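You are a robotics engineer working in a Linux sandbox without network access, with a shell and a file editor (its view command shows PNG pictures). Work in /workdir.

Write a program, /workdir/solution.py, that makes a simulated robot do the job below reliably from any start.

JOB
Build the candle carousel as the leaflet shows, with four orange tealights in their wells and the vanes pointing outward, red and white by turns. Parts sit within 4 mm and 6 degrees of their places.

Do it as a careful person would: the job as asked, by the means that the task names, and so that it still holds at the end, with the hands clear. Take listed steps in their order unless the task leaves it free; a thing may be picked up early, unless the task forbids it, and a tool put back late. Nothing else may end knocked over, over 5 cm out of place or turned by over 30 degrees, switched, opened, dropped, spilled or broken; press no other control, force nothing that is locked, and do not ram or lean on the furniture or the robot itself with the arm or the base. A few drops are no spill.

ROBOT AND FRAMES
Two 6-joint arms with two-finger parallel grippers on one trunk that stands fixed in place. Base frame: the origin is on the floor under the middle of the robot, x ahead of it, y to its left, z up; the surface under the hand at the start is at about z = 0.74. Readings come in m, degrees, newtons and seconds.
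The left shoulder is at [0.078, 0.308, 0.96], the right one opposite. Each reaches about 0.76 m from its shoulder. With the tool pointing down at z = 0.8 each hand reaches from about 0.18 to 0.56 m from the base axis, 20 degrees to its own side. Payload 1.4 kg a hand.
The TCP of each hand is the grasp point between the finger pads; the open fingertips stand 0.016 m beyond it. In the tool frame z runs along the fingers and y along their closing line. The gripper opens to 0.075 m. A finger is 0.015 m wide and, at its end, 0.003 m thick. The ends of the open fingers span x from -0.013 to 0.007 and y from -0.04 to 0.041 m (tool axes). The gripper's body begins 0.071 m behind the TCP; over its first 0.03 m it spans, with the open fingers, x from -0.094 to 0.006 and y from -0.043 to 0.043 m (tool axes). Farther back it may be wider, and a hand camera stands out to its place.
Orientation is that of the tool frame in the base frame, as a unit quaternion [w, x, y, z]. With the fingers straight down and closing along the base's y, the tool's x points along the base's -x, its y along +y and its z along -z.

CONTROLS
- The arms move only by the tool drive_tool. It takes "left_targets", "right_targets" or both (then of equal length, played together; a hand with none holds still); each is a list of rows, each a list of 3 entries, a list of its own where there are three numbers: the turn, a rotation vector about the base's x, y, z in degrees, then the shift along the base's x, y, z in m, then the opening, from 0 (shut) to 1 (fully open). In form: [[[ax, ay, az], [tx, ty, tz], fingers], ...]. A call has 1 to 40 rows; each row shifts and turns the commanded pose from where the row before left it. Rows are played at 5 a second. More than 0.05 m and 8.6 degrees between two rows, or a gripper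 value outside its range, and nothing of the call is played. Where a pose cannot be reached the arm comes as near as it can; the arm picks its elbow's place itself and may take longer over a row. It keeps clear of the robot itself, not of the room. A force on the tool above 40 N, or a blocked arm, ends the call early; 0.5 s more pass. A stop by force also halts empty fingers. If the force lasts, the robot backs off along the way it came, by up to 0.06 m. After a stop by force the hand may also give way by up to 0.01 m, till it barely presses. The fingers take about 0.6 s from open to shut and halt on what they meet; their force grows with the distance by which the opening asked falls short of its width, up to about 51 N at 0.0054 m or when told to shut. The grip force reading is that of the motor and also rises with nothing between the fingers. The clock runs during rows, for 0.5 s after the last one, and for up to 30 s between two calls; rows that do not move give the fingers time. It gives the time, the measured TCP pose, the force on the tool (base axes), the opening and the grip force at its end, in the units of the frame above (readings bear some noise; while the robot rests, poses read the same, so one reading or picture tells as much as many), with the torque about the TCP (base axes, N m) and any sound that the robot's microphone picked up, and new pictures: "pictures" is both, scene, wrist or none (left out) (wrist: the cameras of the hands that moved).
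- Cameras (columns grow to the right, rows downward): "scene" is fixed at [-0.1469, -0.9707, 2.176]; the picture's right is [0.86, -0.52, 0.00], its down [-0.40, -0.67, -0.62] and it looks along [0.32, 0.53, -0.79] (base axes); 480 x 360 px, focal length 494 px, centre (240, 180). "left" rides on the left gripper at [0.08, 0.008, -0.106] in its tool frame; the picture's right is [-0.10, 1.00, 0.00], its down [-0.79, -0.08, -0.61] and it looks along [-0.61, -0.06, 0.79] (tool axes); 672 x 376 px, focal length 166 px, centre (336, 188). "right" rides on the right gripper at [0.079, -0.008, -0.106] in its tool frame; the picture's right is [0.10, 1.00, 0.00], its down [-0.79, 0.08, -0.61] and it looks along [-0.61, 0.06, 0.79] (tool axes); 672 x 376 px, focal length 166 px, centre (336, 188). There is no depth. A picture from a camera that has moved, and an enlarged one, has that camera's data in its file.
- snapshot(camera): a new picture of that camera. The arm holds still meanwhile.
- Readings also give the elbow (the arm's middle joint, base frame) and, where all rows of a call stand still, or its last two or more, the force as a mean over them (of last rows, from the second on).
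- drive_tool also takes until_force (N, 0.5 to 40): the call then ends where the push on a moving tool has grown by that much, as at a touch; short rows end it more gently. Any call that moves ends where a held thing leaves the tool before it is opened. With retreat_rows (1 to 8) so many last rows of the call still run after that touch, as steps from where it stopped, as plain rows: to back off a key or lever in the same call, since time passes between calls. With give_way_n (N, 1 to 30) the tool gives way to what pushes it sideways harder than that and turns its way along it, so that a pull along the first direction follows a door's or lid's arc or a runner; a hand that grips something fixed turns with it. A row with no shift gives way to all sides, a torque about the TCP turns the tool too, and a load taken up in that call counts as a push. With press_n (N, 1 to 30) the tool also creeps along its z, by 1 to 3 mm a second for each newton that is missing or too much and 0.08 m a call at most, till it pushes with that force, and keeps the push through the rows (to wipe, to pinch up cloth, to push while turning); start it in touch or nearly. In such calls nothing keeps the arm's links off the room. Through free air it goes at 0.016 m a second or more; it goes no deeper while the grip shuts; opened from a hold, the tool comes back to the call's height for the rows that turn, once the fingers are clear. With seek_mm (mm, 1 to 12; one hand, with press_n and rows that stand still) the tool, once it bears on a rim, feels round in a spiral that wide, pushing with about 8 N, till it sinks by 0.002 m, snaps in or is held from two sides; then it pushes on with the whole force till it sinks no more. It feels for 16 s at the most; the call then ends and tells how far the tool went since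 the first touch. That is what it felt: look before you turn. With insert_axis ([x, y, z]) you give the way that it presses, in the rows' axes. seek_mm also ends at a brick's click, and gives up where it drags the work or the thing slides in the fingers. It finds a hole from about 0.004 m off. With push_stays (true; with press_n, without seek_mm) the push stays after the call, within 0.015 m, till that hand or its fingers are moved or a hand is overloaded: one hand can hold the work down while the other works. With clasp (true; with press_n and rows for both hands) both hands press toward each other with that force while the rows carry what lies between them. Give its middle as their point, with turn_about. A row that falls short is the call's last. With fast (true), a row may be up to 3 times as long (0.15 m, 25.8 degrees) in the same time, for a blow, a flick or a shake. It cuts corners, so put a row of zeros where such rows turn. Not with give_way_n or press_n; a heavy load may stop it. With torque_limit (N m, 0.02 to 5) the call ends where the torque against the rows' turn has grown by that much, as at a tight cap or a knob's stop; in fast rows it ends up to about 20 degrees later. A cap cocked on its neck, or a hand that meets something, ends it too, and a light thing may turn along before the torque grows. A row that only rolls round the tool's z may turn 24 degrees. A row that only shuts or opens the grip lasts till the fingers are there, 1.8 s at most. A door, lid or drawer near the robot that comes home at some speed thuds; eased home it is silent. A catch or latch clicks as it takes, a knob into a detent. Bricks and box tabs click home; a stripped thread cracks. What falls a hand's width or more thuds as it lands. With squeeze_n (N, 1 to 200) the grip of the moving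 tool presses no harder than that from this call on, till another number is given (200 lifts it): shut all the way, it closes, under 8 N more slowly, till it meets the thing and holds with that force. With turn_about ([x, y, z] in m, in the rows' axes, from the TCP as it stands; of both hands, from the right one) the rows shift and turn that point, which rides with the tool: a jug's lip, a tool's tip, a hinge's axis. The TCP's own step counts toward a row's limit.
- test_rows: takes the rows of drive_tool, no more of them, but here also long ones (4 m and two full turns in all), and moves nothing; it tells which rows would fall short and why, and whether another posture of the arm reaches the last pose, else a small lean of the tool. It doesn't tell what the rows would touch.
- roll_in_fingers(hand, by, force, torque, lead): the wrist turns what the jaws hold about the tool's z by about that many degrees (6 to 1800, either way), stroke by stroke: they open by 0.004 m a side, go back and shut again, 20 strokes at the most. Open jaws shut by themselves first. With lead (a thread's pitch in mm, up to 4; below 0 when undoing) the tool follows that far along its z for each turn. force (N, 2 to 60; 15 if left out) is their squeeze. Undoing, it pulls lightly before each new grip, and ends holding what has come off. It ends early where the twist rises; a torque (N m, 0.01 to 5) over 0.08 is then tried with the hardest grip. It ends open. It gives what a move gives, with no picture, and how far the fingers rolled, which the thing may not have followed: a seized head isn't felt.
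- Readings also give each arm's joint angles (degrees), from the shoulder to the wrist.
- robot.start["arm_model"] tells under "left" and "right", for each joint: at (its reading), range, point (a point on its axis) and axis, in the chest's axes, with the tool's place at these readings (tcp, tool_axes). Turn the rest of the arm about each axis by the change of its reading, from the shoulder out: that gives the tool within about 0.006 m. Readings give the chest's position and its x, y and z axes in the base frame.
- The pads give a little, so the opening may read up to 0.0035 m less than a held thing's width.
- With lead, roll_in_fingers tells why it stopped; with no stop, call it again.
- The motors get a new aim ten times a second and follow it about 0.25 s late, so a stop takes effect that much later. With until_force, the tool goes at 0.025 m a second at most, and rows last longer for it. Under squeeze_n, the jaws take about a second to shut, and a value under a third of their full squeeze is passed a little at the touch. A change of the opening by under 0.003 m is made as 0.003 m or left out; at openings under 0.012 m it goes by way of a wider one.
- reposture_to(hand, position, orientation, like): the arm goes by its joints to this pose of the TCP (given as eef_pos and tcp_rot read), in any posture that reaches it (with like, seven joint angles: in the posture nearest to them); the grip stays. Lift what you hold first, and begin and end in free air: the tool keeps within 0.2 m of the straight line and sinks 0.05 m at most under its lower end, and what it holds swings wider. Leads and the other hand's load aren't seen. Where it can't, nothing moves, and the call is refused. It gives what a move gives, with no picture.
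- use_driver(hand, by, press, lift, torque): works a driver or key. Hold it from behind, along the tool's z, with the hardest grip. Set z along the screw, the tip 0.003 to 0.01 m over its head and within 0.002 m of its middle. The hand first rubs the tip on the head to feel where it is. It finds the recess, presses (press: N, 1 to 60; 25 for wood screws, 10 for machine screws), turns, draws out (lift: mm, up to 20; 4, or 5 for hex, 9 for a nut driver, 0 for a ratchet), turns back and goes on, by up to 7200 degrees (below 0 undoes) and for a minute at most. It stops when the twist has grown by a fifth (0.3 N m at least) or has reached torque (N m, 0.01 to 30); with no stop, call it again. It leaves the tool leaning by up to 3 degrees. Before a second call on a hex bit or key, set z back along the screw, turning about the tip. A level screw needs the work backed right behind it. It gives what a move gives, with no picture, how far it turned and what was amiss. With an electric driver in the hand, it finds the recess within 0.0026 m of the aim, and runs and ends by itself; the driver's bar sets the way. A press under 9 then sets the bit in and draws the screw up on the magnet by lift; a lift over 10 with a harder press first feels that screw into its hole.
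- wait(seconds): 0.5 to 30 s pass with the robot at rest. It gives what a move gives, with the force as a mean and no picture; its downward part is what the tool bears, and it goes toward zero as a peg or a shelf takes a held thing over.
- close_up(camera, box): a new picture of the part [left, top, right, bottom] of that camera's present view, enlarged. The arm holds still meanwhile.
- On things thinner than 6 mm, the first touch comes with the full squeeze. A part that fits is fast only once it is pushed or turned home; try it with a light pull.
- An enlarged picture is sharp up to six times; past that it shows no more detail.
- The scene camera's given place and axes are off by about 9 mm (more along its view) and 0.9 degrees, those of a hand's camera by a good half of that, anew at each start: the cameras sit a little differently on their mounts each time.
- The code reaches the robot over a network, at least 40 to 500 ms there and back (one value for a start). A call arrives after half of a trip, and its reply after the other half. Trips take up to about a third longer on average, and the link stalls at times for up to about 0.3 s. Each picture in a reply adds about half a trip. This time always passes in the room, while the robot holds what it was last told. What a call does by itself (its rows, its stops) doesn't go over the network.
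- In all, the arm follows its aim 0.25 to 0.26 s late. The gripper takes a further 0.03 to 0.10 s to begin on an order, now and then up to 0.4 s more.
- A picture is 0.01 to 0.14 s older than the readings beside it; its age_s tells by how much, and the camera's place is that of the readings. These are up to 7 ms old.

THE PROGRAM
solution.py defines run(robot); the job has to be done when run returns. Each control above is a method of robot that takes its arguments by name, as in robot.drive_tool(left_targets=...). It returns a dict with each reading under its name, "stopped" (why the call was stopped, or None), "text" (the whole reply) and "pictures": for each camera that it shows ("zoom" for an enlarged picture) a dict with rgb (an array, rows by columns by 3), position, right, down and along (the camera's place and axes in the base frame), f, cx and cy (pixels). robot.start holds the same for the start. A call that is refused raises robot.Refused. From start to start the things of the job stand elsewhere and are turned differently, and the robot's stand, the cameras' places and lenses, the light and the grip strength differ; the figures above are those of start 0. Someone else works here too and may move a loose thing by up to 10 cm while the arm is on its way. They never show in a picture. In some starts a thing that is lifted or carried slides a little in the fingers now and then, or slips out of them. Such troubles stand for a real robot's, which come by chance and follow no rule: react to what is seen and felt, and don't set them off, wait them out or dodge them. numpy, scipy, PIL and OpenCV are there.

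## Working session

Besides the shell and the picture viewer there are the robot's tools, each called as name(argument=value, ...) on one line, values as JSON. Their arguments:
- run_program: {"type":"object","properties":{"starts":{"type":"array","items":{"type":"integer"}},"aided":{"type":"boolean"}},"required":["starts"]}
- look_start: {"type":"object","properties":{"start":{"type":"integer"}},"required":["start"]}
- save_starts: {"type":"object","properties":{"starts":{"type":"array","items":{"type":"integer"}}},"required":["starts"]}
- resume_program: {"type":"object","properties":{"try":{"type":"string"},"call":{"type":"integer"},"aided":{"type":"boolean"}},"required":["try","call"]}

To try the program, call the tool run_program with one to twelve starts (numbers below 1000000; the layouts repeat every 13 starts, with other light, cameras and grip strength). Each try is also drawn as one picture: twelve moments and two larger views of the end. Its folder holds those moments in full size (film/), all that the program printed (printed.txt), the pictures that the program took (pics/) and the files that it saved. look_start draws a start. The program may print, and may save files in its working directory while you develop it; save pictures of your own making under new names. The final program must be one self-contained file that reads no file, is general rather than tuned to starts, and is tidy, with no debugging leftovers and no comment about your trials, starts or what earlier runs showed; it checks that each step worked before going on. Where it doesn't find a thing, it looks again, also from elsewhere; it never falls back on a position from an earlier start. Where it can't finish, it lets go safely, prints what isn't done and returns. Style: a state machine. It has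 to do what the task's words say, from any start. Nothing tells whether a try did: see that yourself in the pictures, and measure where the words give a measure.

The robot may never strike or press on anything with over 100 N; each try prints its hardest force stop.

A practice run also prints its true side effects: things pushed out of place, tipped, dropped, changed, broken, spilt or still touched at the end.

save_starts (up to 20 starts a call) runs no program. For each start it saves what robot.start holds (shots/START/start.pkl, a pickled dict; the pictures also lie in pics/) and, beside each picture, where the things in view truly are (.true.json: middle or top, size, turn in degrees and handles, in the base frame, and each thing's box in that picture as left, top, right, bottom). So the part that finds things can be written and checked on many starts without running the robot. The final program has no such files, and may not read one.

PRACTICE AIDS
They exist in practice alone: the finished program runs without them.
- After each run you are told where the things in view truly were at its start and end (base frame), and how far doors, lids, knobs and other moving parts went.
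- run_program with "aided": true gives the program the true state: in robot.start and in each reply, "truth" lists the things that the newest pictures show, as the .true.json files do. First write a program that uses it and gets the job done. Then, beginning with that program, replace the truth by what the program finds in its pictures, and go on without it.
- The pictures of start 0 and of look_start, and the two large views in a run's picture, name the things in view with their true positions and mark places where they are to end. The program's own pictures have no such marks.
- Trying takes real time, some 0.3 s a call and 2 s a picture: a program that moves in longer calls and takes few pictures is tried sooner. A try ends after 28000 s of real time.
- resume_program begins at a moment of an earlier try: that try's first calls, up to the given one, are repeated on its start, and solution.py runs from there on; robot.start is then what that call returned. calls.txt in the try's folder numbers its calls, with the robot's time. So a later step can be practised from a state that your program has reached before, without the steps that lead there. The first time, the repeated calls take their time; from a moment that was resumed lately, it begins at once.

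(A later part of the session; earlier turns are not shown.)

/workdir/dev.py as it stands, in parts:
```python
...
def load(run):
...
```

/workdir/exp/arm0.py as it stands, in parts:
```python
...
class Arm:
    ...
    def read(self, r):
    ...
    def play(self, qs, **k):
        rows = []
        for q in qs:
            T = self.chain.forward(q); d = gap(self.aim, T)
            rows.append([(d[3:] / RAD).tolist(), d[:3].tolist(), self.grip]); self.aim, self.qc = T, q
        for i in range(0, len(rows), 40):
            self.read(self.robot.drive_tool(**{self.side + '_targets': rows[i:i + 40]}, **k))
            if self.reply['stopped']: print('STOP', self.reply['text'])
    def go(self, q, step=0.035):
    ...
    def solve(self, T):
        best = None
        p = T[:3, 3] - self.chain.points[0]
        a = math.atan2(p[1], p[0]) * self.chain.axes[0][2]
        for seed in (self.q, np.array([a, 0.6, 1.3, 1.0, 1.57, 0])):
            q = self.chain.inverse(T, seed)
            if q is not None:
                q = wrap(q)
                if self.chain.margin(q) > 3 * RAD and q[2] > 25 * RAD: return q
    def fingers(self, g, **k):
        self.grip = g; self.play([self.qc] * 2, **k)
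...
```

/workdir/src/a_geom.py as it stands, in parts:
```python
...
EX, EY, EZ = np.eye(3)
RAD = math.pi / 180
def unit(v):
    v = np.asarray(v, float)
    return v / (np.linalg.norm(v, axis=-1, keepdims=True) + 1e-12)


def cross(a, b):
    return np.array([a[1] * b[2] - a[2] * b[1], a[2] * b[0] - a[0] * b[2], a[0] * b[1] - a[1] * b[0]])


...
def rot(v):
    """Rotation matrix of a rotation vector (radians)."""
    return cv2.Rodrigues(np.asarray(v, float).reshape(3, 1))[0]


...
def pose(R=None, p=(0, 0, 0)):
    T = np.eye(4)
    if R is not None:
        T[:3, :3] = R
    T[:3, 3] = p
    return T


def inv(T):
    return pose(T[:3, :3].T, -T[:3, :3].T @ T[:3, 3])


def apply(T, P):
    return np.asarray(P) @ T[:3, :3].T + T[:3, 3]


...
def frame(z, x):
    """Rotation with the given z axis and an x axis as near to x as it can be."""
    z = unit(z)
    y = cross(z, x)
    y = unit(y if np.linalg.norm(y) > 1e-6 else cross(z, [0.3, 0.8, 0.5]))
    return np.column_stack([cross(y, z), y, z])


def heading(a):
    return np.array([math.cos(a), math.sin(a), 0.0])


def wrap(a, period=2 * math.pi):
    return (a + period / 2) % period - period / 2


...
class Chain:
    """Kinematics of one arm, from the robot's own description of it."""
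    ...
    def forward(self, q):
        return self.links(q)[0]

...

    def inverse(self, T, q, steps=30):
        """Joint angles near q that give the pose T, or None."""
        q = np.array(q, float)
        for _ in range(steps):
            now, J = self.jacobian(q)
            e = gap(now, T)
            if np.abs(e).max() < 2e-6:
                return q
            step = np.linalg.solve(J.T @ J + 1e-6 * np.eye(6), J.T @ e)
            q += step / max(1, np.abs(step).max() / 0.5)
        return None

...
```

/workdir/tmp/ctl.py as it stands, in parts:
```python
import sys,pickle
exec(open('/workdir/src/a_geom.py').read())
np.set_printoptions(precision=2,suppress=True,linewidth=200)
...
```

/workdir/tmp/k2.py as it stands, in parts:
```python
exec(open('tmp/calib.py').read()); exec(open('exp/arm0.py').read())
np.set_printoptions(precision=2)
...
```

View /workdir/tmp/m.png

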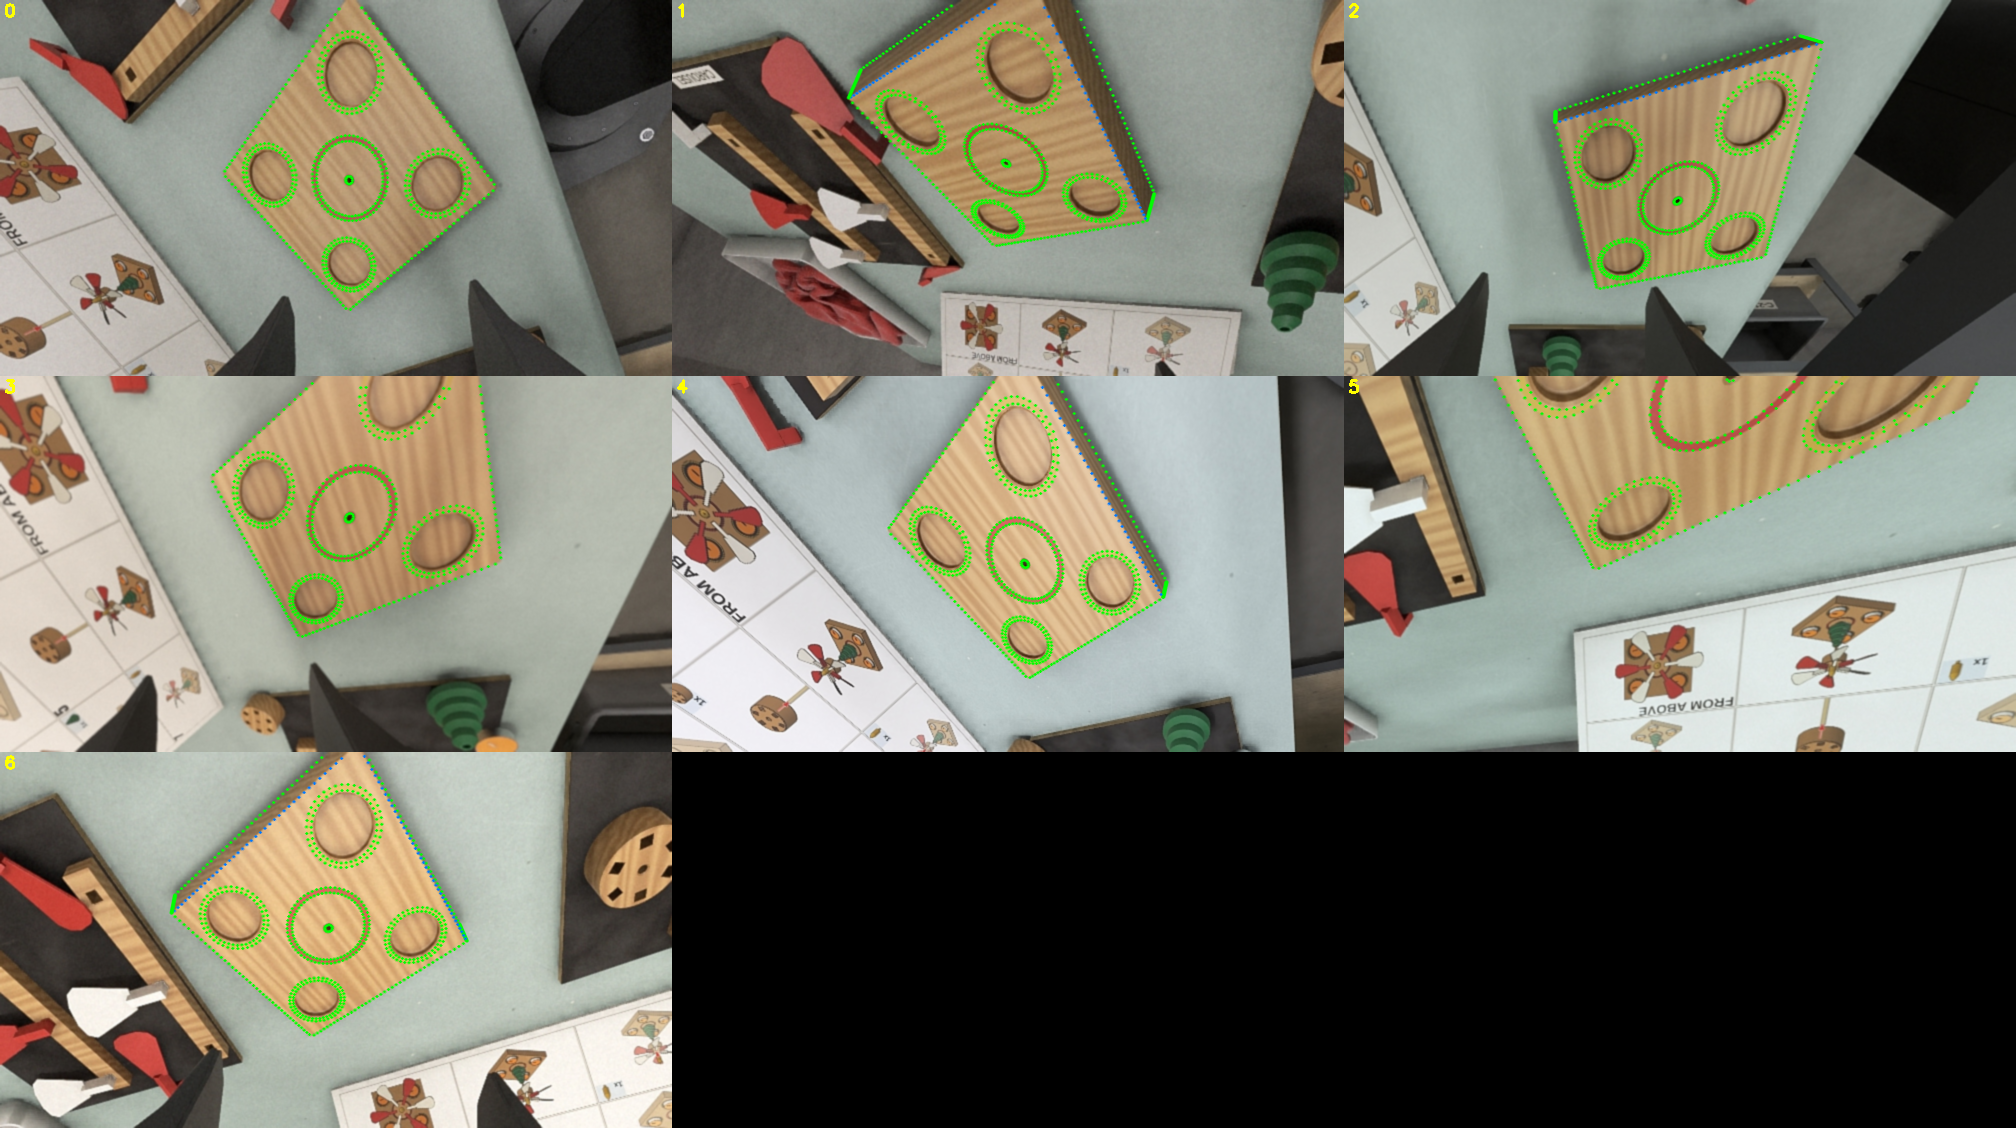

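```bash
cd /workdir; python3 - <<'E'
s=open('src/a_geom.py').read()
i=s.index('    def inverse(self')
s=s[:i]+'''    def inverse(self, T):
        """The joint angles for the pose T (elbow up), or None where it is out of reach."""
        root, shoulder, elbow, wrist, _, roll = self.points
        hand = self.axes[0][2]
        centre = apply(T, apply(inv(self.tool), [roll[0], root[1], roll[2]])) - root
        turn = math.atan2(centre[1], centre[0])
        out = heading(turn)
        ahead, aside, up = T[:3, 2] @ out, T[:3, 2] @ cross(EZ, out), T[2, 2]
        pitch, link = math.atan2(ahead, up), roll[2] - wrist[2]
        r = centre @ out - (shoulder[0] - root[0]) - link * math.sin(pitch)
        h = centre[2] - (shoulder[2] - root[2]) - link * math.cos(pitch)
        upper, fore = elbow[2] - shoulder[2], np.linalg.norm(wrist - elbow)
        c = (r * r + h * h - upper ** 2 - fore ** 2) / (2 * upper * fore)
        if abs(c) > 1:
            return None
        bend = math.acos(c)
        q = np.zeros(6)
        q[0] = turn * hand
        q[1] = math.atan2(r, h) - math.atan2(fore * math.sin(bend), upper + fore * c)
        q[2] = bend - math.atan2(wrist[0] - elbow[0], wrist[2] - elbow[2])
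        q[3] = wrap(pitch - q[1] - q[2])
        q[4] = math.acos(np.clip(aside * hand, -1, 1))
        across = out * math.cos(pitch) - EZ * math.sin(pitch)
        q[5] = -hand * math.atan2(T[:3, 1] @ across, T[:3, 0] @ across)
        return q

    def margin(self, q):
        """How far the joints are from their ends, and the elbow from being straight."""
        return min((q - self.low).min(), (self.high - q).min(), q[2] - 24 * RAD)
'''
open('src/a_geom.py','w').write(s)
s=open('exp/arm0.py').read()
i=s.index('        best = None'); j=s.index('    def fingers')
s=s[:i]+'''        q = self.chain.inverse(T)
        if q is not None and self.chain.margin(q) > 3 * RAD: return q
'''+s[j:]
s=s.replace("if self.reply['stopped']: print('STOP', self.reply['text'])","if self.reply['stopped']: print('STOP', self.reply['stopped']); self.aim, self.qc = self.T.copy(), self.q.copy()")
open('exp/arm0.py','w').write(s)
E
cat > tmp/ik.py <<'E'
exec(open('tmp/calib.py').read())
st=pickle.load(open('shots/11/start.pkl','rb')); import time
for h in('left','right'):
    ch=Chain(st['arm_model'][h],pose(np.array(st['chest axes']).T,st['chest position']))
    rng=np.random.default_rng(0); e=[]; t=time.time()
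    for i in range(300):
        q=np.array([rng.uniform(a,b) for a,b in[(-1,1),(0,1),(.6,1.5),(-1,1.4),(.4,2.7),(-2,2)]]); e.append(ch.inverse(ch.forward(q))-q)
    print(np.percentile(np.abs(e),95,axis=0),(time.time()-t)/300)
S=st['pictures']['scene']
for p in ([0.4,-0.27,0.9],[0.35,-0.2,0.9],[0.42,-0.15,0.9]):
  d=unit(np.array(p)-S['position'])
  for a in (-90,-60,-30,0,30,60,90):
    z=rot(d*a*RAD)@unit(-EZ-d*(-EZ@d))
    print(p,a,z.round(2),[None if (q:=ch.inverse(pose(frame(z,x),p))) is None else round(ch.margin(q)/RAD) for x in(cross(d,z),-cross(d,z),-d,d)])
E
./py tmp/ik.py
```

```text
[0.0004 0.0007 0.0013 0.0008 0.0001 0.0002] 9.324709574381511e-05
[0.0004 0.0003 0.0005 0.0005 0.0001 0.0002] 8.602778116861979e-05
[0.4, -0.27, 0.9] -90 [ 0.97 -0.26 -0.  ] [-22, -55, -42, -31]
[0.4, -0.27, 0.9] -60 [ 0.74 -0.6  -0.32] [25, -46, 21, 20]
[0.4, -0.27, 0.9] -30 [ 0.31 -0.78 -0.55] [30, -22, 33, 0]
[0.4, -0.27, 0.9] 0 [-0.2  -0.75 -0.64] [-11, -8, -6, -19]
[0.4, -0.27, 0.9] 30 [-0.66 -0.52 -0.55] [None, -34, None, -41]
[0.4, -0.27, 0.9] 60 [-0.94 -0.15 -0.32] [None, None, None, None]
[0.4, -0.27, 0.9] 90 [-0.97  0.26 -0.  ] [None, None, None, None]
[0.35, -0.2, 0.9] -90 [ 0.99 -0.12 -0.  ] [-25, -68, -46, -45]
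[0.35, -0.2, 0.9] -60 [ 0.81 -0.47 -0.34] [21, -51, 19, 20]
[0.35, -0.2, 0.9] -30 [ 0.42 -0.69 -0.59] [25, -9, 28, -12]
[0.35, -0.2, 0.9] 0 [-0.09 -0.72 -0.68] [-6, -4, -2, -22]
[0.35, -0.2, 0.9] 30 [-0.57 -0.56 -0.59] [-32, -26, -28, -29]
[0.35, -0.2, 0.9] 60 [-0.9  -0.25 -0.34] [None, -53, None, -51]
[0.35, -0.2, 0.9] 90 [-0.99  0.12 -0.  ] [-65, None, None, -65]
[0.42, -0.15, 0.9] -90 [ 0.97 -0.24 -0.  ] [-3, -29, -16, -13]
[0.42, -0.15, 0.9] -60 [ 0.76 -0.54 -0.36] [21, -40, 20, 16]
[0.42, -0.15, 0.9] -30 [ 0.34 -0.7  -0.63] [9, -6, 12, -19]
[0.42, -0.15, 0.9] 0 [-0.16 -0.67 -0.73] [None, -17, None, -26]
[0.42, -0.15, 0.9] 30 [-0.63 -0.46 -0.63] [None, None, None, None]
[0.42, -0.15, 0.9] 60 [-0.92 -0.13 -0.36] [None, None, None, None]
[0.42, -0.15, 0.9] 90 [-0.97  0.24 -0.  ] [None, None, None, None]
```

```bash
cd /workdir && ls -la . src exp tmp runs shots | head -150 && cat src/a_geom.py
```

```text
.:
total 60
drwxr-xr-x  9 agent agent 4096 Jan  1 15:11 .
drwxr-xr-x 22 root  root  4096 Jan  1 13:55 ..
-rw-r--r--  1 agent agent 1481 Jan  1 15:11 dev.py
drwxr-xr-x  2 agent agent 4096 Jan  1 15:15 exp
drwxr-xr-x  2 agent agent 4096 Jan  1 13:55 pics
-rwxr-xr-x  1 agent agent  111 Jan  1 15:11 py
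drwxr-xr-x 10 agent agent 4096 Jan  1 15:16 runs
drwxr-xr-x 22 agent agent 4096 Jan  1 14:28 shots
-rw-r--r--  1 agent agent 9818 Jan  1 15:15 solution.py
drwxr-xr-x  2 agent agent 4096 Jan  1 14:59 src
drwxr-xr-x  3 agent agent 4096 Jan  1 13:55 start0
drwxr-xr-x  2 agent agent 4096 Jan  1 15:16 tmp
-rw-r--r--  1 agent agent  724 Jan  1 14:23 tools_montage.py

exp:
total 28
drwxr-xr-x 2 agent agent 4096 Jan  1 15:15 .
drwxr-xr-x 9 agent agent 4096 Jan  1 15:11 ..
-rw-r--r-- 1 agent agent 3204 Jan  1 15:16 arm0.py
-rw-r--r-- 1 agent agent 1901 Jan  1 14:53 e1.py
-rw-r--r-- 1 agent agent 1566 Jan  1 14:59 e2.py
-rw-r--r-- 1 agent agent  979 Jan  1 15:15 e3.py
-rw-r--r-- 1 agent agent  883 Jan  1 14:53 log.py

runs:
total 40
drwxr-xr-x 10 agent agent 4096 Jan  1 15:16 .
drwxr-xr-x  9 agent agent 4096 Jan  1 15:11 ..
drwxr-xr-x  3 agent agent 4096 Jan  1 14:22 002_start1
drwxr-xr-x  4 agent agent 4096 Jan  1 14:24 003_start4
drwxr-xr-x  4 agent agent 4096 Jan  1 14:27 004_start0
drwxr-xr-x  4 agent agent 4096 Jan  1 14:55 006_start4
drwxr-xr-x  4 agent agent 4096 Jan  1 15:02 007_start13
drwxr-xr-x  4 agent agent 4096 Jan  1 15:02 007_start2
drwxr-xr-x  4 agent agent 4096 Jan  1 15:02 007_start6
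drwxr-xr-x  4 agent agent 4096 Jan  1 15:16 008_start11

shots:
total 88
drwxr-xr-x 22 agent agent 4096 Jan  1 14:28 .
drwxr-xr-x  9 agent agent 4096 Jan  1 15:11 ..
drwxr-xr-x  3 agent agent 4096 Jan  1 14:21 0
drwxr-xr-x  3 agent agent 4096 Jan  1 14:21 1
drwxr-xr-x  3 agent agent 4096 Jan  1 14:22 10
drwxr-xr-x  3 agent agent 4096 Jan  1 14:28 1004
drwxr-xr-x  3 agent agent 4096 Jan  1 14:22 11
drwxr-xr-x  3 agent agent 4096 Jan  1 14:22 12
drwxr-xr-x  3 agent agent 4096 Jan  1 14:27 13
drwxr-xr-x  3 agent agent 4096 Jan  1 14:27 14
drwxr-xr-x  3 agent agent 4096 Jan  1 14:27 17
drwxr-xr-x  3 agent agent 4096 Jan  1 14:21 2
drwxr-xr-x  3 agent agent 4096 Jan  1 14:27 21
drwxr-xr-x  3 agent agent 4096 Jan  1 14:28 26
drwxr-xr-x  3 agent agent 4096 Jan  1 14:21 3
drwxr-xr-x  3 agent agent 4096 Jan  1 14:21 4
drwxr-xr-x  3 agent agent 4096 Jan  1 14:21 5
drwxr-xr-x  3 agent agent 4096 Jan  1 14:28 55555
drwxr-xr-x  3 agent agent 4096 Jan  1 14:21 6
drwxr-xr-x  3 agent agent 4096 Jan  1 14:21 7
drwxr-xr-x  3 agent agent 4096 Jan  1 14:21 8
drwxr-xr-x  3 agent agent 4096 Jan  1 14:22 9

src:
total 36
drwxr-xr-x 2 agent agent 4096 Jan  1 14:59 .
drwxr-xr-x 9 agent agent 4096 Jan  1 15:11 ..
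-rw-r--r-- 1 agent agent 5541 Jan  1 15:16 a_geom.py
-rw-r--r-- 1 agent agent 5701 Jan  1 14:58 b_shapes.py
-rw-r--r-- 1 agent agent  319 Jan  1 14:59 b_tones.py
-rw-r--r-- 1 agent agent 5626 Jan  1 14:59 c_sight.py

tmp:
total 6972
drwxr-xr-x 2 agent agent    4096 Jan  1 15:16 .
drwxr-xr-x 9 agent agent    4096 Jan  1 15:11 ..
-rw-r--r-- 1 agent agent    2118 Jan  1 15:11 calib.py
-rw-r--r-- 1 agent agent     776 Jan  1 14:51 ctl.py
-rw-r--r-- 1 agent agent     551 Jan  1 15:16 g1.py
-rw-r--r-- 1 agent agent     838 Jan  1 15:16 ik.py
-rw-r--r-- 1 agent agent    1877 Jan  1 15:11 k1.py
-rw-r--r-- 1 agent agent     784 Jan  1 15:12 k2.py
-rw-r--r-- 1 agent agent    2246 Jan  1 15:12 k3.py
-rw-r--r-- 1 agent agent    1458 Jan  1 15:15 k4.py
-rw-r--r-- 1 agent agent  434801 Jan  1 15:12 kin.pkl
-rw-r--r-- 1 agent agent    1137 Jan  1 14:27 kin0.py
-rw-r--r-- 1 agent agent 2472624 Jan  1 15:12 m.png
-rw-r--r-- 1 agent agent 4180819 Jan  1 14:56 m2.png
"""Builds the candle carousel with two arms, guided by the hand cameras."""
import itertools
import math

import cv2
import numpy as np
from scipy import ndimage
from scipy.optimize import least_squares
from scipy.spatial import ConvexHull
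from scipy.spatial.transform import Rotation

# ---------------------------------------------------------------- geometry

EX, EY, EZ = np.eye(3)
RAD = math.pi / 180


def unit(v):
    v = np.asarray(v, float)
    return v / (np.linalg.norm(v, axis=-1, keepdims=True) + 1e-12)


def cross(a, b):
    return np.array([a[1] * b[2] - a[2] * b[1], a[2] * b[0] - a[0] * b[2], a[0] * b[1] - a[1] * b[0]])


def skew(v):
    return np.array([[0, -v[2], v[1]], [v[2], 0, -v[0]], [-v[1], v[0], 0]], float)


def rot(v):
    """Rotation matrix of a rotation vector (radians)."""
    return cv2.Rodrigues(np.asarray(v, float).reshape(3, 1))[0]


def rotvec(R):
    w = np.array([R[2, 1] - R[1, 2], R[0, 2] - R[2, 0], R[1, 0] - R[0, 1]]) / 2
    s, c = math.sqrt(w @ w), (R[0, 0] + R[1, 1] + R[2, 2] - 1) / 2
    if c < -0.9:
        return Rotation.from_matrix(R).as_rotvec()
    return w if s < 1e-9 else w * (math.atan2(s, c) / s)


def pose(R=None, p=(0, 0, 0)):
    T = np.eye(4)
    if R is not None:
        T[:3, :3] = R
    T[:3, 3] = p
    return T


def inv(T):
    return pose(T[:3, :3].T, -T[:3, :3].T @ T[:3, 3])


def apply(T, P):
    return np.asarray(P) @ T[:3, :3].T + T[:3, 3]


def shifted(T, d):
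    return pose(T[:3, :3], T[:3, 3] + d)


def nudged(T, x):
    """T shifted by x[:3] and turned about its own origin by x[3:], both in the outer frame."""
    return pose(rot(x[3:6]) @ T[:3, :3], T[:3, 3] + x[:3])


def gap(A, B):
    """The step that nudges A onto B."""
    return np.r_[B[:3, 3] - A[:3, 3], rotvec(B[:3, :3] @ A[:3, :3].T)]


def turn_about(point, v):
    R = rot(v)
    return pose(R, point - R @ point)


def angle(a, b):
    return math.atan2(np.linalg.norm(cross(a, b)), np.dot(a, b))


def swing(a, b):
    """Smallest rotation vector that takes direction a to direction b."""
    return unit(cross(a, b)) * angle(a, b)


def frame(z, x):
    """Rotation with the given z axis and an x axis as near to x as it can be."""
    z = unit(z)
    y = cross(z, x)
    y = unit(y if np.linalg.norm(y) > 1e-6 else cross(z, [0.3, 0.8, 0.5]))
    return np.column_stack([cross(y, z), y, z])


def heading(a):
    return np.array([math.cos(a), math.sin(a), 0.0])


def wrap(a, period=2 * math.pi):
    return (a + period / 2) % period - period / 2


def from_reading(p, q):
    return pose(Rotation.from_quat([q[1], q[2], q[3], q[0]]).as_matrix(), p)


class Chain:
    """Kinematics of one arm, from the robot's own description of it."""

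    JOINTS = [0, 1, 3, 4, 5, 6]

    def __init__(self, model, chest):
        M, self.points, self.axes = np.eye(4), [], []
        for j in self.JOINTS:
            p, a = np.array(model['point'][j]), unit(model['axis'][j])
            self.points.append(apply(chest @ M, p))
            self.axes.append(unit((chest @ M)[:3, :3] @ a))
            M = M @ turn_about(p, -model['at'][j] * RAD * a)
        axes = np.array(model['tool_axes']).T
        self.tool = chest @ M @ pose(frame(axes[:, 2], axes[:, 0]), model['tcp'])
        self.low, self.high = np.array(model['range'])[self.JOINTS].T * RAD
        self.skews = [(skew(a), skew(a) @ skew(a)) for a in self.axes]

    def links(self, q):
        """The tool's pose, and each joint's point and axis."""
        R, t, P, A = np.eye(3), np.zeros(3), np.empty((6, 3)), np.empty((6, 3))
        for j, (K, K2) in enumerate(self.skews):
            P[j], A[j] = R @ self.points[j] + t, R @ self.axes[j]
            R = R + R @ (math.sin(q[j]) * K + (1 - math.cos(q[j])) * K2)
            t = P[j] - R @ self.points[j]
        return pose(R, t) @ self.tool, P, A

    def forward(self, q):
        return self.links(q)[0]

    def jacobian(self, q):
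        T, P, A = self.links(q)
        return T, np.vstack([np.cross(A, T[:3, 3] - P).T, A.T])

    def inverse(self, T):
        """The joint angles for the pose T (elbow up), or None where it is out of reach."""
        root, shoulder, elbow, wrist, _, roll = self.points
        hand = self.axes[0][2]
        centre = apply(T, apply(inv(self.tool), [roll[0], root[1], roll[2]])) - root
        turn = math.atan2(centre[1], centre[0])
        out = heading(turn)
        ahead, aside, up = T[:3, 2] @ out, T[:3, 2] @ cross(EZ, out), T[2, 2]
        pitch, link = math.atan2(ahead, up), roll[2] - wrist[2]
        r = centre @ out - (shoulder[0] - root[0]) - link * math.sin(pitch)
        h = centre[2] - (shoulder[2] - root[2]) - link * math.cos(pitch)
        upper, fore = elbow[2] - shoulder[2], np.linalg.norm(wrist - elbow)
        c = (r * r + h * h - upper ** 2 - fore ** 2) / (2 * upper * fore)
        if abs(c) > 1:
            return None
        bend = math.acos(c)
        q = np.zeros(6)
        q[0] = turn * hand
        q[1] = math.atan2(r, h) - math.atan2(fore * math.sin(bend), upper + fore * c)
        q[2] = bend - math.atan2(wrist[0] - elbow[0], wrist[2] - elbow[2])
        q[3] = wrap(pitch - q[1] - q[2])
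        q[4] = math.acos(np.clip(aside * hand, -1, 1))
        across = out * math.cos(pitch) - EZ * math.sin(pitch)
        q[5] = -hand * math.atan2(T[:3, 1] @ across, T[:3, 0] @ across)
        return q

    def margin(self, q):
        """How far the joints are from their ends, and the elbow from being straight."""
        return min((q - self.low).min(), (self.high - q).min(), q[2] - 24 * RAD)
```

```bash
cd /workdir && cat src/b_tones.py src/b_shapes.py src/c_sight.py
```

```text
# How a colour falls when an edge is crossed from the inside; 'any' takes every step.
TONES = ['any', 'red', 'yellow', 'green', 'warm', 'dark', 'bright']
TONE_WAYS = np.array([[0, 0, 0], [0.9, -1.2, 0], [0, 1.1, -1.5], [-1.5, 1.4, 0], [1.0, 0, -1.1],
                      [-0.33, -0.33, -0.33], [0.33, 0.33, 0.33]])


# ---------------------------------------------------------------- shapes

class Shape:
    """A part as convex pieces (for hiding and bumping) and sampled edges (for fitting)."""

    def __init__(self, step=0.0015):
        self.step, self.hulls, self.cones, self.rows, self.pieces = step, [], [], [], []

    def line(self, a, b, n1, n2, out, tone, count=None):
        """A straight edge between the faces with normals n1 and n2."""
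        a, b = np.array(a, float), np.array(b, float)
        n = count or int(np.linalg.norm(b - a) / self.step + 0.3)
        for s in (np.arange(n) + 0.8) / (n + 0.6):
            self.rows.append(np.r_[a + s * (b - a), unit(b - a), n1, n2, out, TONES.index(tone)])

    def circle(self, centre, r, n1=(0, 1), n2=(0, 1), out=1, tone='any', count=None):
        """A level circle; the face normals are given as (outward, upward)."""
        n = count or max(16, int(2 * math.pi * r / self.step))
        for a in (np.arange(n) + 0.5) * 2 * math.pi / n:
            e = heading(a)
            f1, f2 = unit(n1[0] * e + n1[1] * EZ), unit(n2[0] * e + n2[1] * EZ)
            away = out * e if n1 == n2 else f1 + f2
            self.rows.append(np.r_[centre + r * e, cross(EZ, e), f1, f2, away, TONES.index(tone)])

    def solid(self, corners):
        corners = np.array(corners, float)
        hull = ConvexHull(corners)
        planes = hull.equations[np.unique(np.round(hull.equations, 5) + 0.0, axis=0, return_index=True)[1]]
        self.hulls.append(planes)
        self.pieces.append(corners)

    def prism(self, lower, upper, tone='any', count=None):
        """The body between two matching convex polygons, with all its edges."""
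        lower, upper = np.array(lower, float), np.array(upper, float)
        self.solid(np.vstack([lower, upper]))
        middle, n = np.vstack([lower, upper]).mean(0), len(lower)

        def face(a, b, c):
            v = unit(cross(b - a, c - a))
            return v if v @ (a - middle) > 0 else -v

        sides = [face(lower[i], lower[(i + 1) % n], upper[i]) for i in range(n)]
        for i in range(n):
            self.line(lower[i], upper[i], sides[i - 1], sides[i], sides[i - 1] + sides[i], tone, count)
            for ring in (lower, upper):
                cap = face(*ring[:3])
                self.line(ring[i], ring[(i + 1) % n], cap, sides[i], cap + sides[i], tone, count)

    def box(self, low, high, tone='any', count=None):
        ring = [(low[0], low[1]), (high[0], low[1]), (high[0], high[1]), (low[0], high[1])]
        self.prism([(*c, low[2]) for c in ring], [(*c, high[2]) for c in ring], tone, count)

    def turned(self, profile, tone='any', count=None):
        """A body of revolution about z; profile lists (radius, height) from the bottom up."""
        points = [(0.0, profile[0][1])] + list(profile) + [(0.0, profile[-1][1])]
        normals = [tuple(unit([z1 - z0, r0 - r1])) for (r0, z0), (r1, z1) in zip(points, points[1:])]
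        for (r, z), n1, n2 in zip(profile, normals, normals[1:]):
            if n1[0] * n2[1] - n1[1] * n2[0] > 0:
                self.circle(z * EZ, r, n1, n2, tone=tone, count=count)
        around = np.array([heading(a) for a in np.arange(20) * math.pi / 10])
        for (r0, z0), (r1, z1) in zip(profile, profile[1:]):
            if z1 > z0 + 1e-6:
                self.solid(np.vstack([around * r0 + z0 * EZ, around * r1 + z1 * EZ]))
                self.cones.append((r0, z0, r1, z1, count or int((z1 - z0) / self.step), TONES.index(tone)))

    def done(self):
        self.rows = np.array(self.rows).reshape(-1, 16)
        self.corners = np.vstack(self.pieces)
        self.middle = (self.corners.min(0) + self.corners.max(0)) / 2
        self.radius = np.linalg.norm(self.corners - self.middle, axis=1).max()
        return self

    def hides(self, P, eye, skin=-5e-5):
        """Which points lie behind or inside the shape (grown by skin), seen from eye."""
        hidden = np.zeros(len(P), bool)
        for planes in self.hulls:
            a = P @ planes[:, :3].T + planes[:, 3] - skin
            b = planes[:, :3] @ eye + planes[:, 3] - skin
            t = a / (a - b + 1e-15)
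            enter = np.where((a > 0) & (b <= 0), t, 0).max(1)
            leave = np.where((a <= 0) & (b > 0), t, 1).min(1)
            hidden |= (enter < leave) & ~((a > 0) & (b > 0)).any(1)
        return hidden

    def distance(self, P):
        """About how far the points are from the shape; below zero inside it."""
        return np.min([(P @ planes[:, :3].T + planes[:, 3]).max(1) for planes in self.hulls], axis=0)

    def edges(self, eye):
        """All edge samples: points, tangents, outward ways, tones, 'faces the eye', 'is outline'."""
        rows = [self.rows]
        for r0, z0, r1, z1, n, tone in self.cones:
            slope = (r1 - r0) / (z1 - z0)
            c = (r0 + slope * (eye[2] - z0)) / (math.hypot(eye[0], eye[1]) + 1e-9)
            s = ((np.arange(n) + 0.8) / (n + 0.6))[:, None]
            for side in (1, -1):
                e = heading(math.atan2(eye[1], eye[0]) + side * math.acos(np.clip(c, -1, 1)))
                a, b = e * r0 + z0 * EZ, e * r1 + z1 * EZ
                look = unit(eye - a) * (abs(c) < 0.97)
                rest = np.r_[unit(b - a), look, -look, e - slope * EZ, tone]
                rows.append(np.hstack([a + s * (b - a), np.tile(rest, (n, 1))]))
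        rows = np.vstack(rows)
        P = rows[:, :3]
        look = unit(eye - P)
        f1, f2 = (look * rows[:, 6:9]).sum(1), (look * rows[:, 9:12]).sum(1)
        flat = (rows[:, 6:9] == rows[:, 9:12]).all(1)
        return P, rows[:, 3:6], rows[:, 12:15], rows[:, 15].astype(int), np.maximum(f1, f2) > 0.03, (f1 * f2 < 0) | flat


# ---------------------------------------------------------------- pictures

class View:
    """One picture; C is the pose of its camera."""

    def __init__(self, picture, C):
        self.rgb = cv2.GaussianBlur(picture['rgb'].astype(np.float32), (0, 0), 0.7)
        self.f, self.centre = picture['f'], np.array([picture['cx'], picture['cy']]) - 0.5
        self.size = np.array(self.rgb.shape[1::-1])
        self.C = C

    def project(self, P):
        """Pixels and depths of points."""
        X = apply(inv(self.C), P)
        return X[..., :2] / np.maximum(X[..., 2:], 1e-3) * self.f + self.centre, X[..., 2]

    def rays(self, uv):
        xy = (np.asarray(uv, float) - self.centre) / self.f
        return unit(np.concatenate([xy, np.ones(xy.shape[:-1] + (1,))], -1) @ self.C[:3, :3].T)

    def on_level(self, uv, z):
        """Where the pixels' rays meet the level plane at height z."""
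        d = self.rays(uv)
        return self.C[:3, 3] + d * ((z - self.C[2, 3]) / np.minimum(d[..., 2:], -1e-3))

    def inside(self, uv, margin=0):
        return ((uv >= margin) & (uv <= self.size - 1 - margin)).all(-1)

    def sample(self, image, uv):
        uv = np.asarray(uv, np.float32)
        return cv2.remap(image, uv[..., 0], uv[..., 1], cv2.INTER_LINEAR, borderMode=cv2.BORDER_REPLICATE)

    def edge_points(self, shape, T, blockers=()):
        """The shape's edge samples that this picture shows, and their outward normals in it."""
        eye = apply(inv(T), self.C[:3, 3])
        P, along, out, tone, facing, outline = shape.edges(eye)
        X = apply(T, P)
        uv, depth = self.project(X)
        index = np.flatnonzero(facing & (depth > 0.02) & self.inside(uv, 3))
        index = index[~shape.hides(P[index], eye)]
        for other, B in blockers:
            B = inv(B)
            index = index[~other.hides(apply(B, X[index]), apply(B, self.C[:3, 3]), 0.0006)]
        t = self.project(apply(T, P[index] + 1e-4 * along[index]))[0] - uv[index]
        broadside = np.linalg.norm(t, axis=1) * depth[index] / self.f > 2e-5
        index, t = index[broadside], unit(t[broadside])
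        n = np.column_stack([t[:, 1], -t[:, 0]])
        away = self.project(apply(T, P[index] + 1e-4 * out[index]))[0] - uv[index]
        n *= np.where((n * away).sum(1) < 0, -1, 1)[:, None]
        return index, P[index], uv[index], n, tone[index], outline[index]

    def find_edges(self, uv, n, tone, reach):
        """Along each normal: offsets and strengths of the three clearest colour steps."""
        pitch = max(0.5, reach / 16)
        s = np.arange(-reach - 2 * pitch, reach + 2.5 * pitch, pitch)
        line = uv[:, None] + s[:, None] * n[:, None]
        side = np.column_stack([n[:, 1], -n[:, 0]])[:, None] * 1.3
        profile = sum(self.sample(self.rgb, line + k * side) for k in (-1, 0, 1)) / 3
        drop = (profile[:, :-2] - profile[:, 2:]) / (0.4 * profile[:, 1:-1].mean(2, keepdims=True) + 30)
        drop /= min(2 * pitch, 2.0)
        grey = drop.mean(2)
        plain = np.sqrt(grey ** 2 + 1.5 * ((drop - grey[..., None]) ** 2).sum(2))
        score = np.where((tone == 0)[:, None], plain, np.einsum('nsc,nc->ns', drop, TONE_WAYS[tone]))
        a, b, c = score[:, :-2], score[:, 1:-1], score[:, 2:]
        peak = np.where((b > a) & (b >= c) & (b > 0.015), b, 0)
        offset = s[2:-2] + pitch * np.clip(0.5 * (c - a) / (2 * b - a - c + 1e-9), -0.5, 0.5)
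        best = np.argsort(-peak, axis=1)[:, :3]
        return np.take_along_axis(offset, best, 1), np.take_along_axis(peak, best, 1)


class Fit:
    """A part's pose as fitted to a picture, with what the picture says for it."""

    def __init__(self, T, info=None, support=0.0, count=0):
        self.T, self.support, self.count = T, support, count
        self.info = np.zeros((6, 6)) if info is None else info


def stiffness(shift, turn):
    """Information of a pose that is known to within shift (m) and turn (degrees), per axis."""
    return np.diag(np.r_[np.ones(3) * shift, np.ones(3) * turn * RAD] ** -2.0)


def fit_shape(view, shape, T, prior, reaches=(8, 4, 2.5), blockers=(), anchor=None):
    """Moves the shape from T until its edges lie on those of the picture."""
    anchor = T if anchor is None else anchor
    R, eye = view.C[:3, :3], view.C[:3, 3]
    for reach in reaches:
        _, P, uv, n, tone, outline = view.edge_points(shape, T, blockers)
        if len(P) < 12:
            return Fit(T)
        offset, strength = view.find_edges(uv, n, tone, reach)
        target = (uv * n).sum(1)[:, None] + offset
        trust = strength / (strength + 0.08) * np.where(outline, 1.0, 0.5)[:, None]
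        trust *= strength / (strength[:, :1] + 1e-6)
        for spread in np.maximum(reach * np.array([0.7, 0.5, 0.35, 0.25, 0.2]), 0.6):
            X = apply(T, P)
            uv, depth = view.project(X)
            miss = target - (uv * n).sum(1)[:, None]
            share = trust / (1 + (miss / spread) ** 2) ** 2
            share *= share / (share.sum(1, keepdims=True) + 1e-9)
            weight = share.sum(1)
            g = np.column_stack([n * view.f, -((uv - view.centre) * n).sum(1)]) / depth[:, None] @ R.T
            J = np.hstack([g, np.cross(X - T[:3, 3], g)])
            scale = min(1.0, 120 / len(P)) / max(spread, 0.8) ** 2
            info = (J.T * weight) @ J * scale
            pull = J.T @ (share * miss).sum(1) * scale + prior @ gap(T, anchor)
            T = nudged(T, np.linalg.solve(info + prior, pull))
    met = ((np.abs(miss) < 1.2) & (strength > 0.03)).any(1)
    return Fit(T, info, met[outline].mean() if outline.any() else 0.0, int((met & outline).sum()))
```

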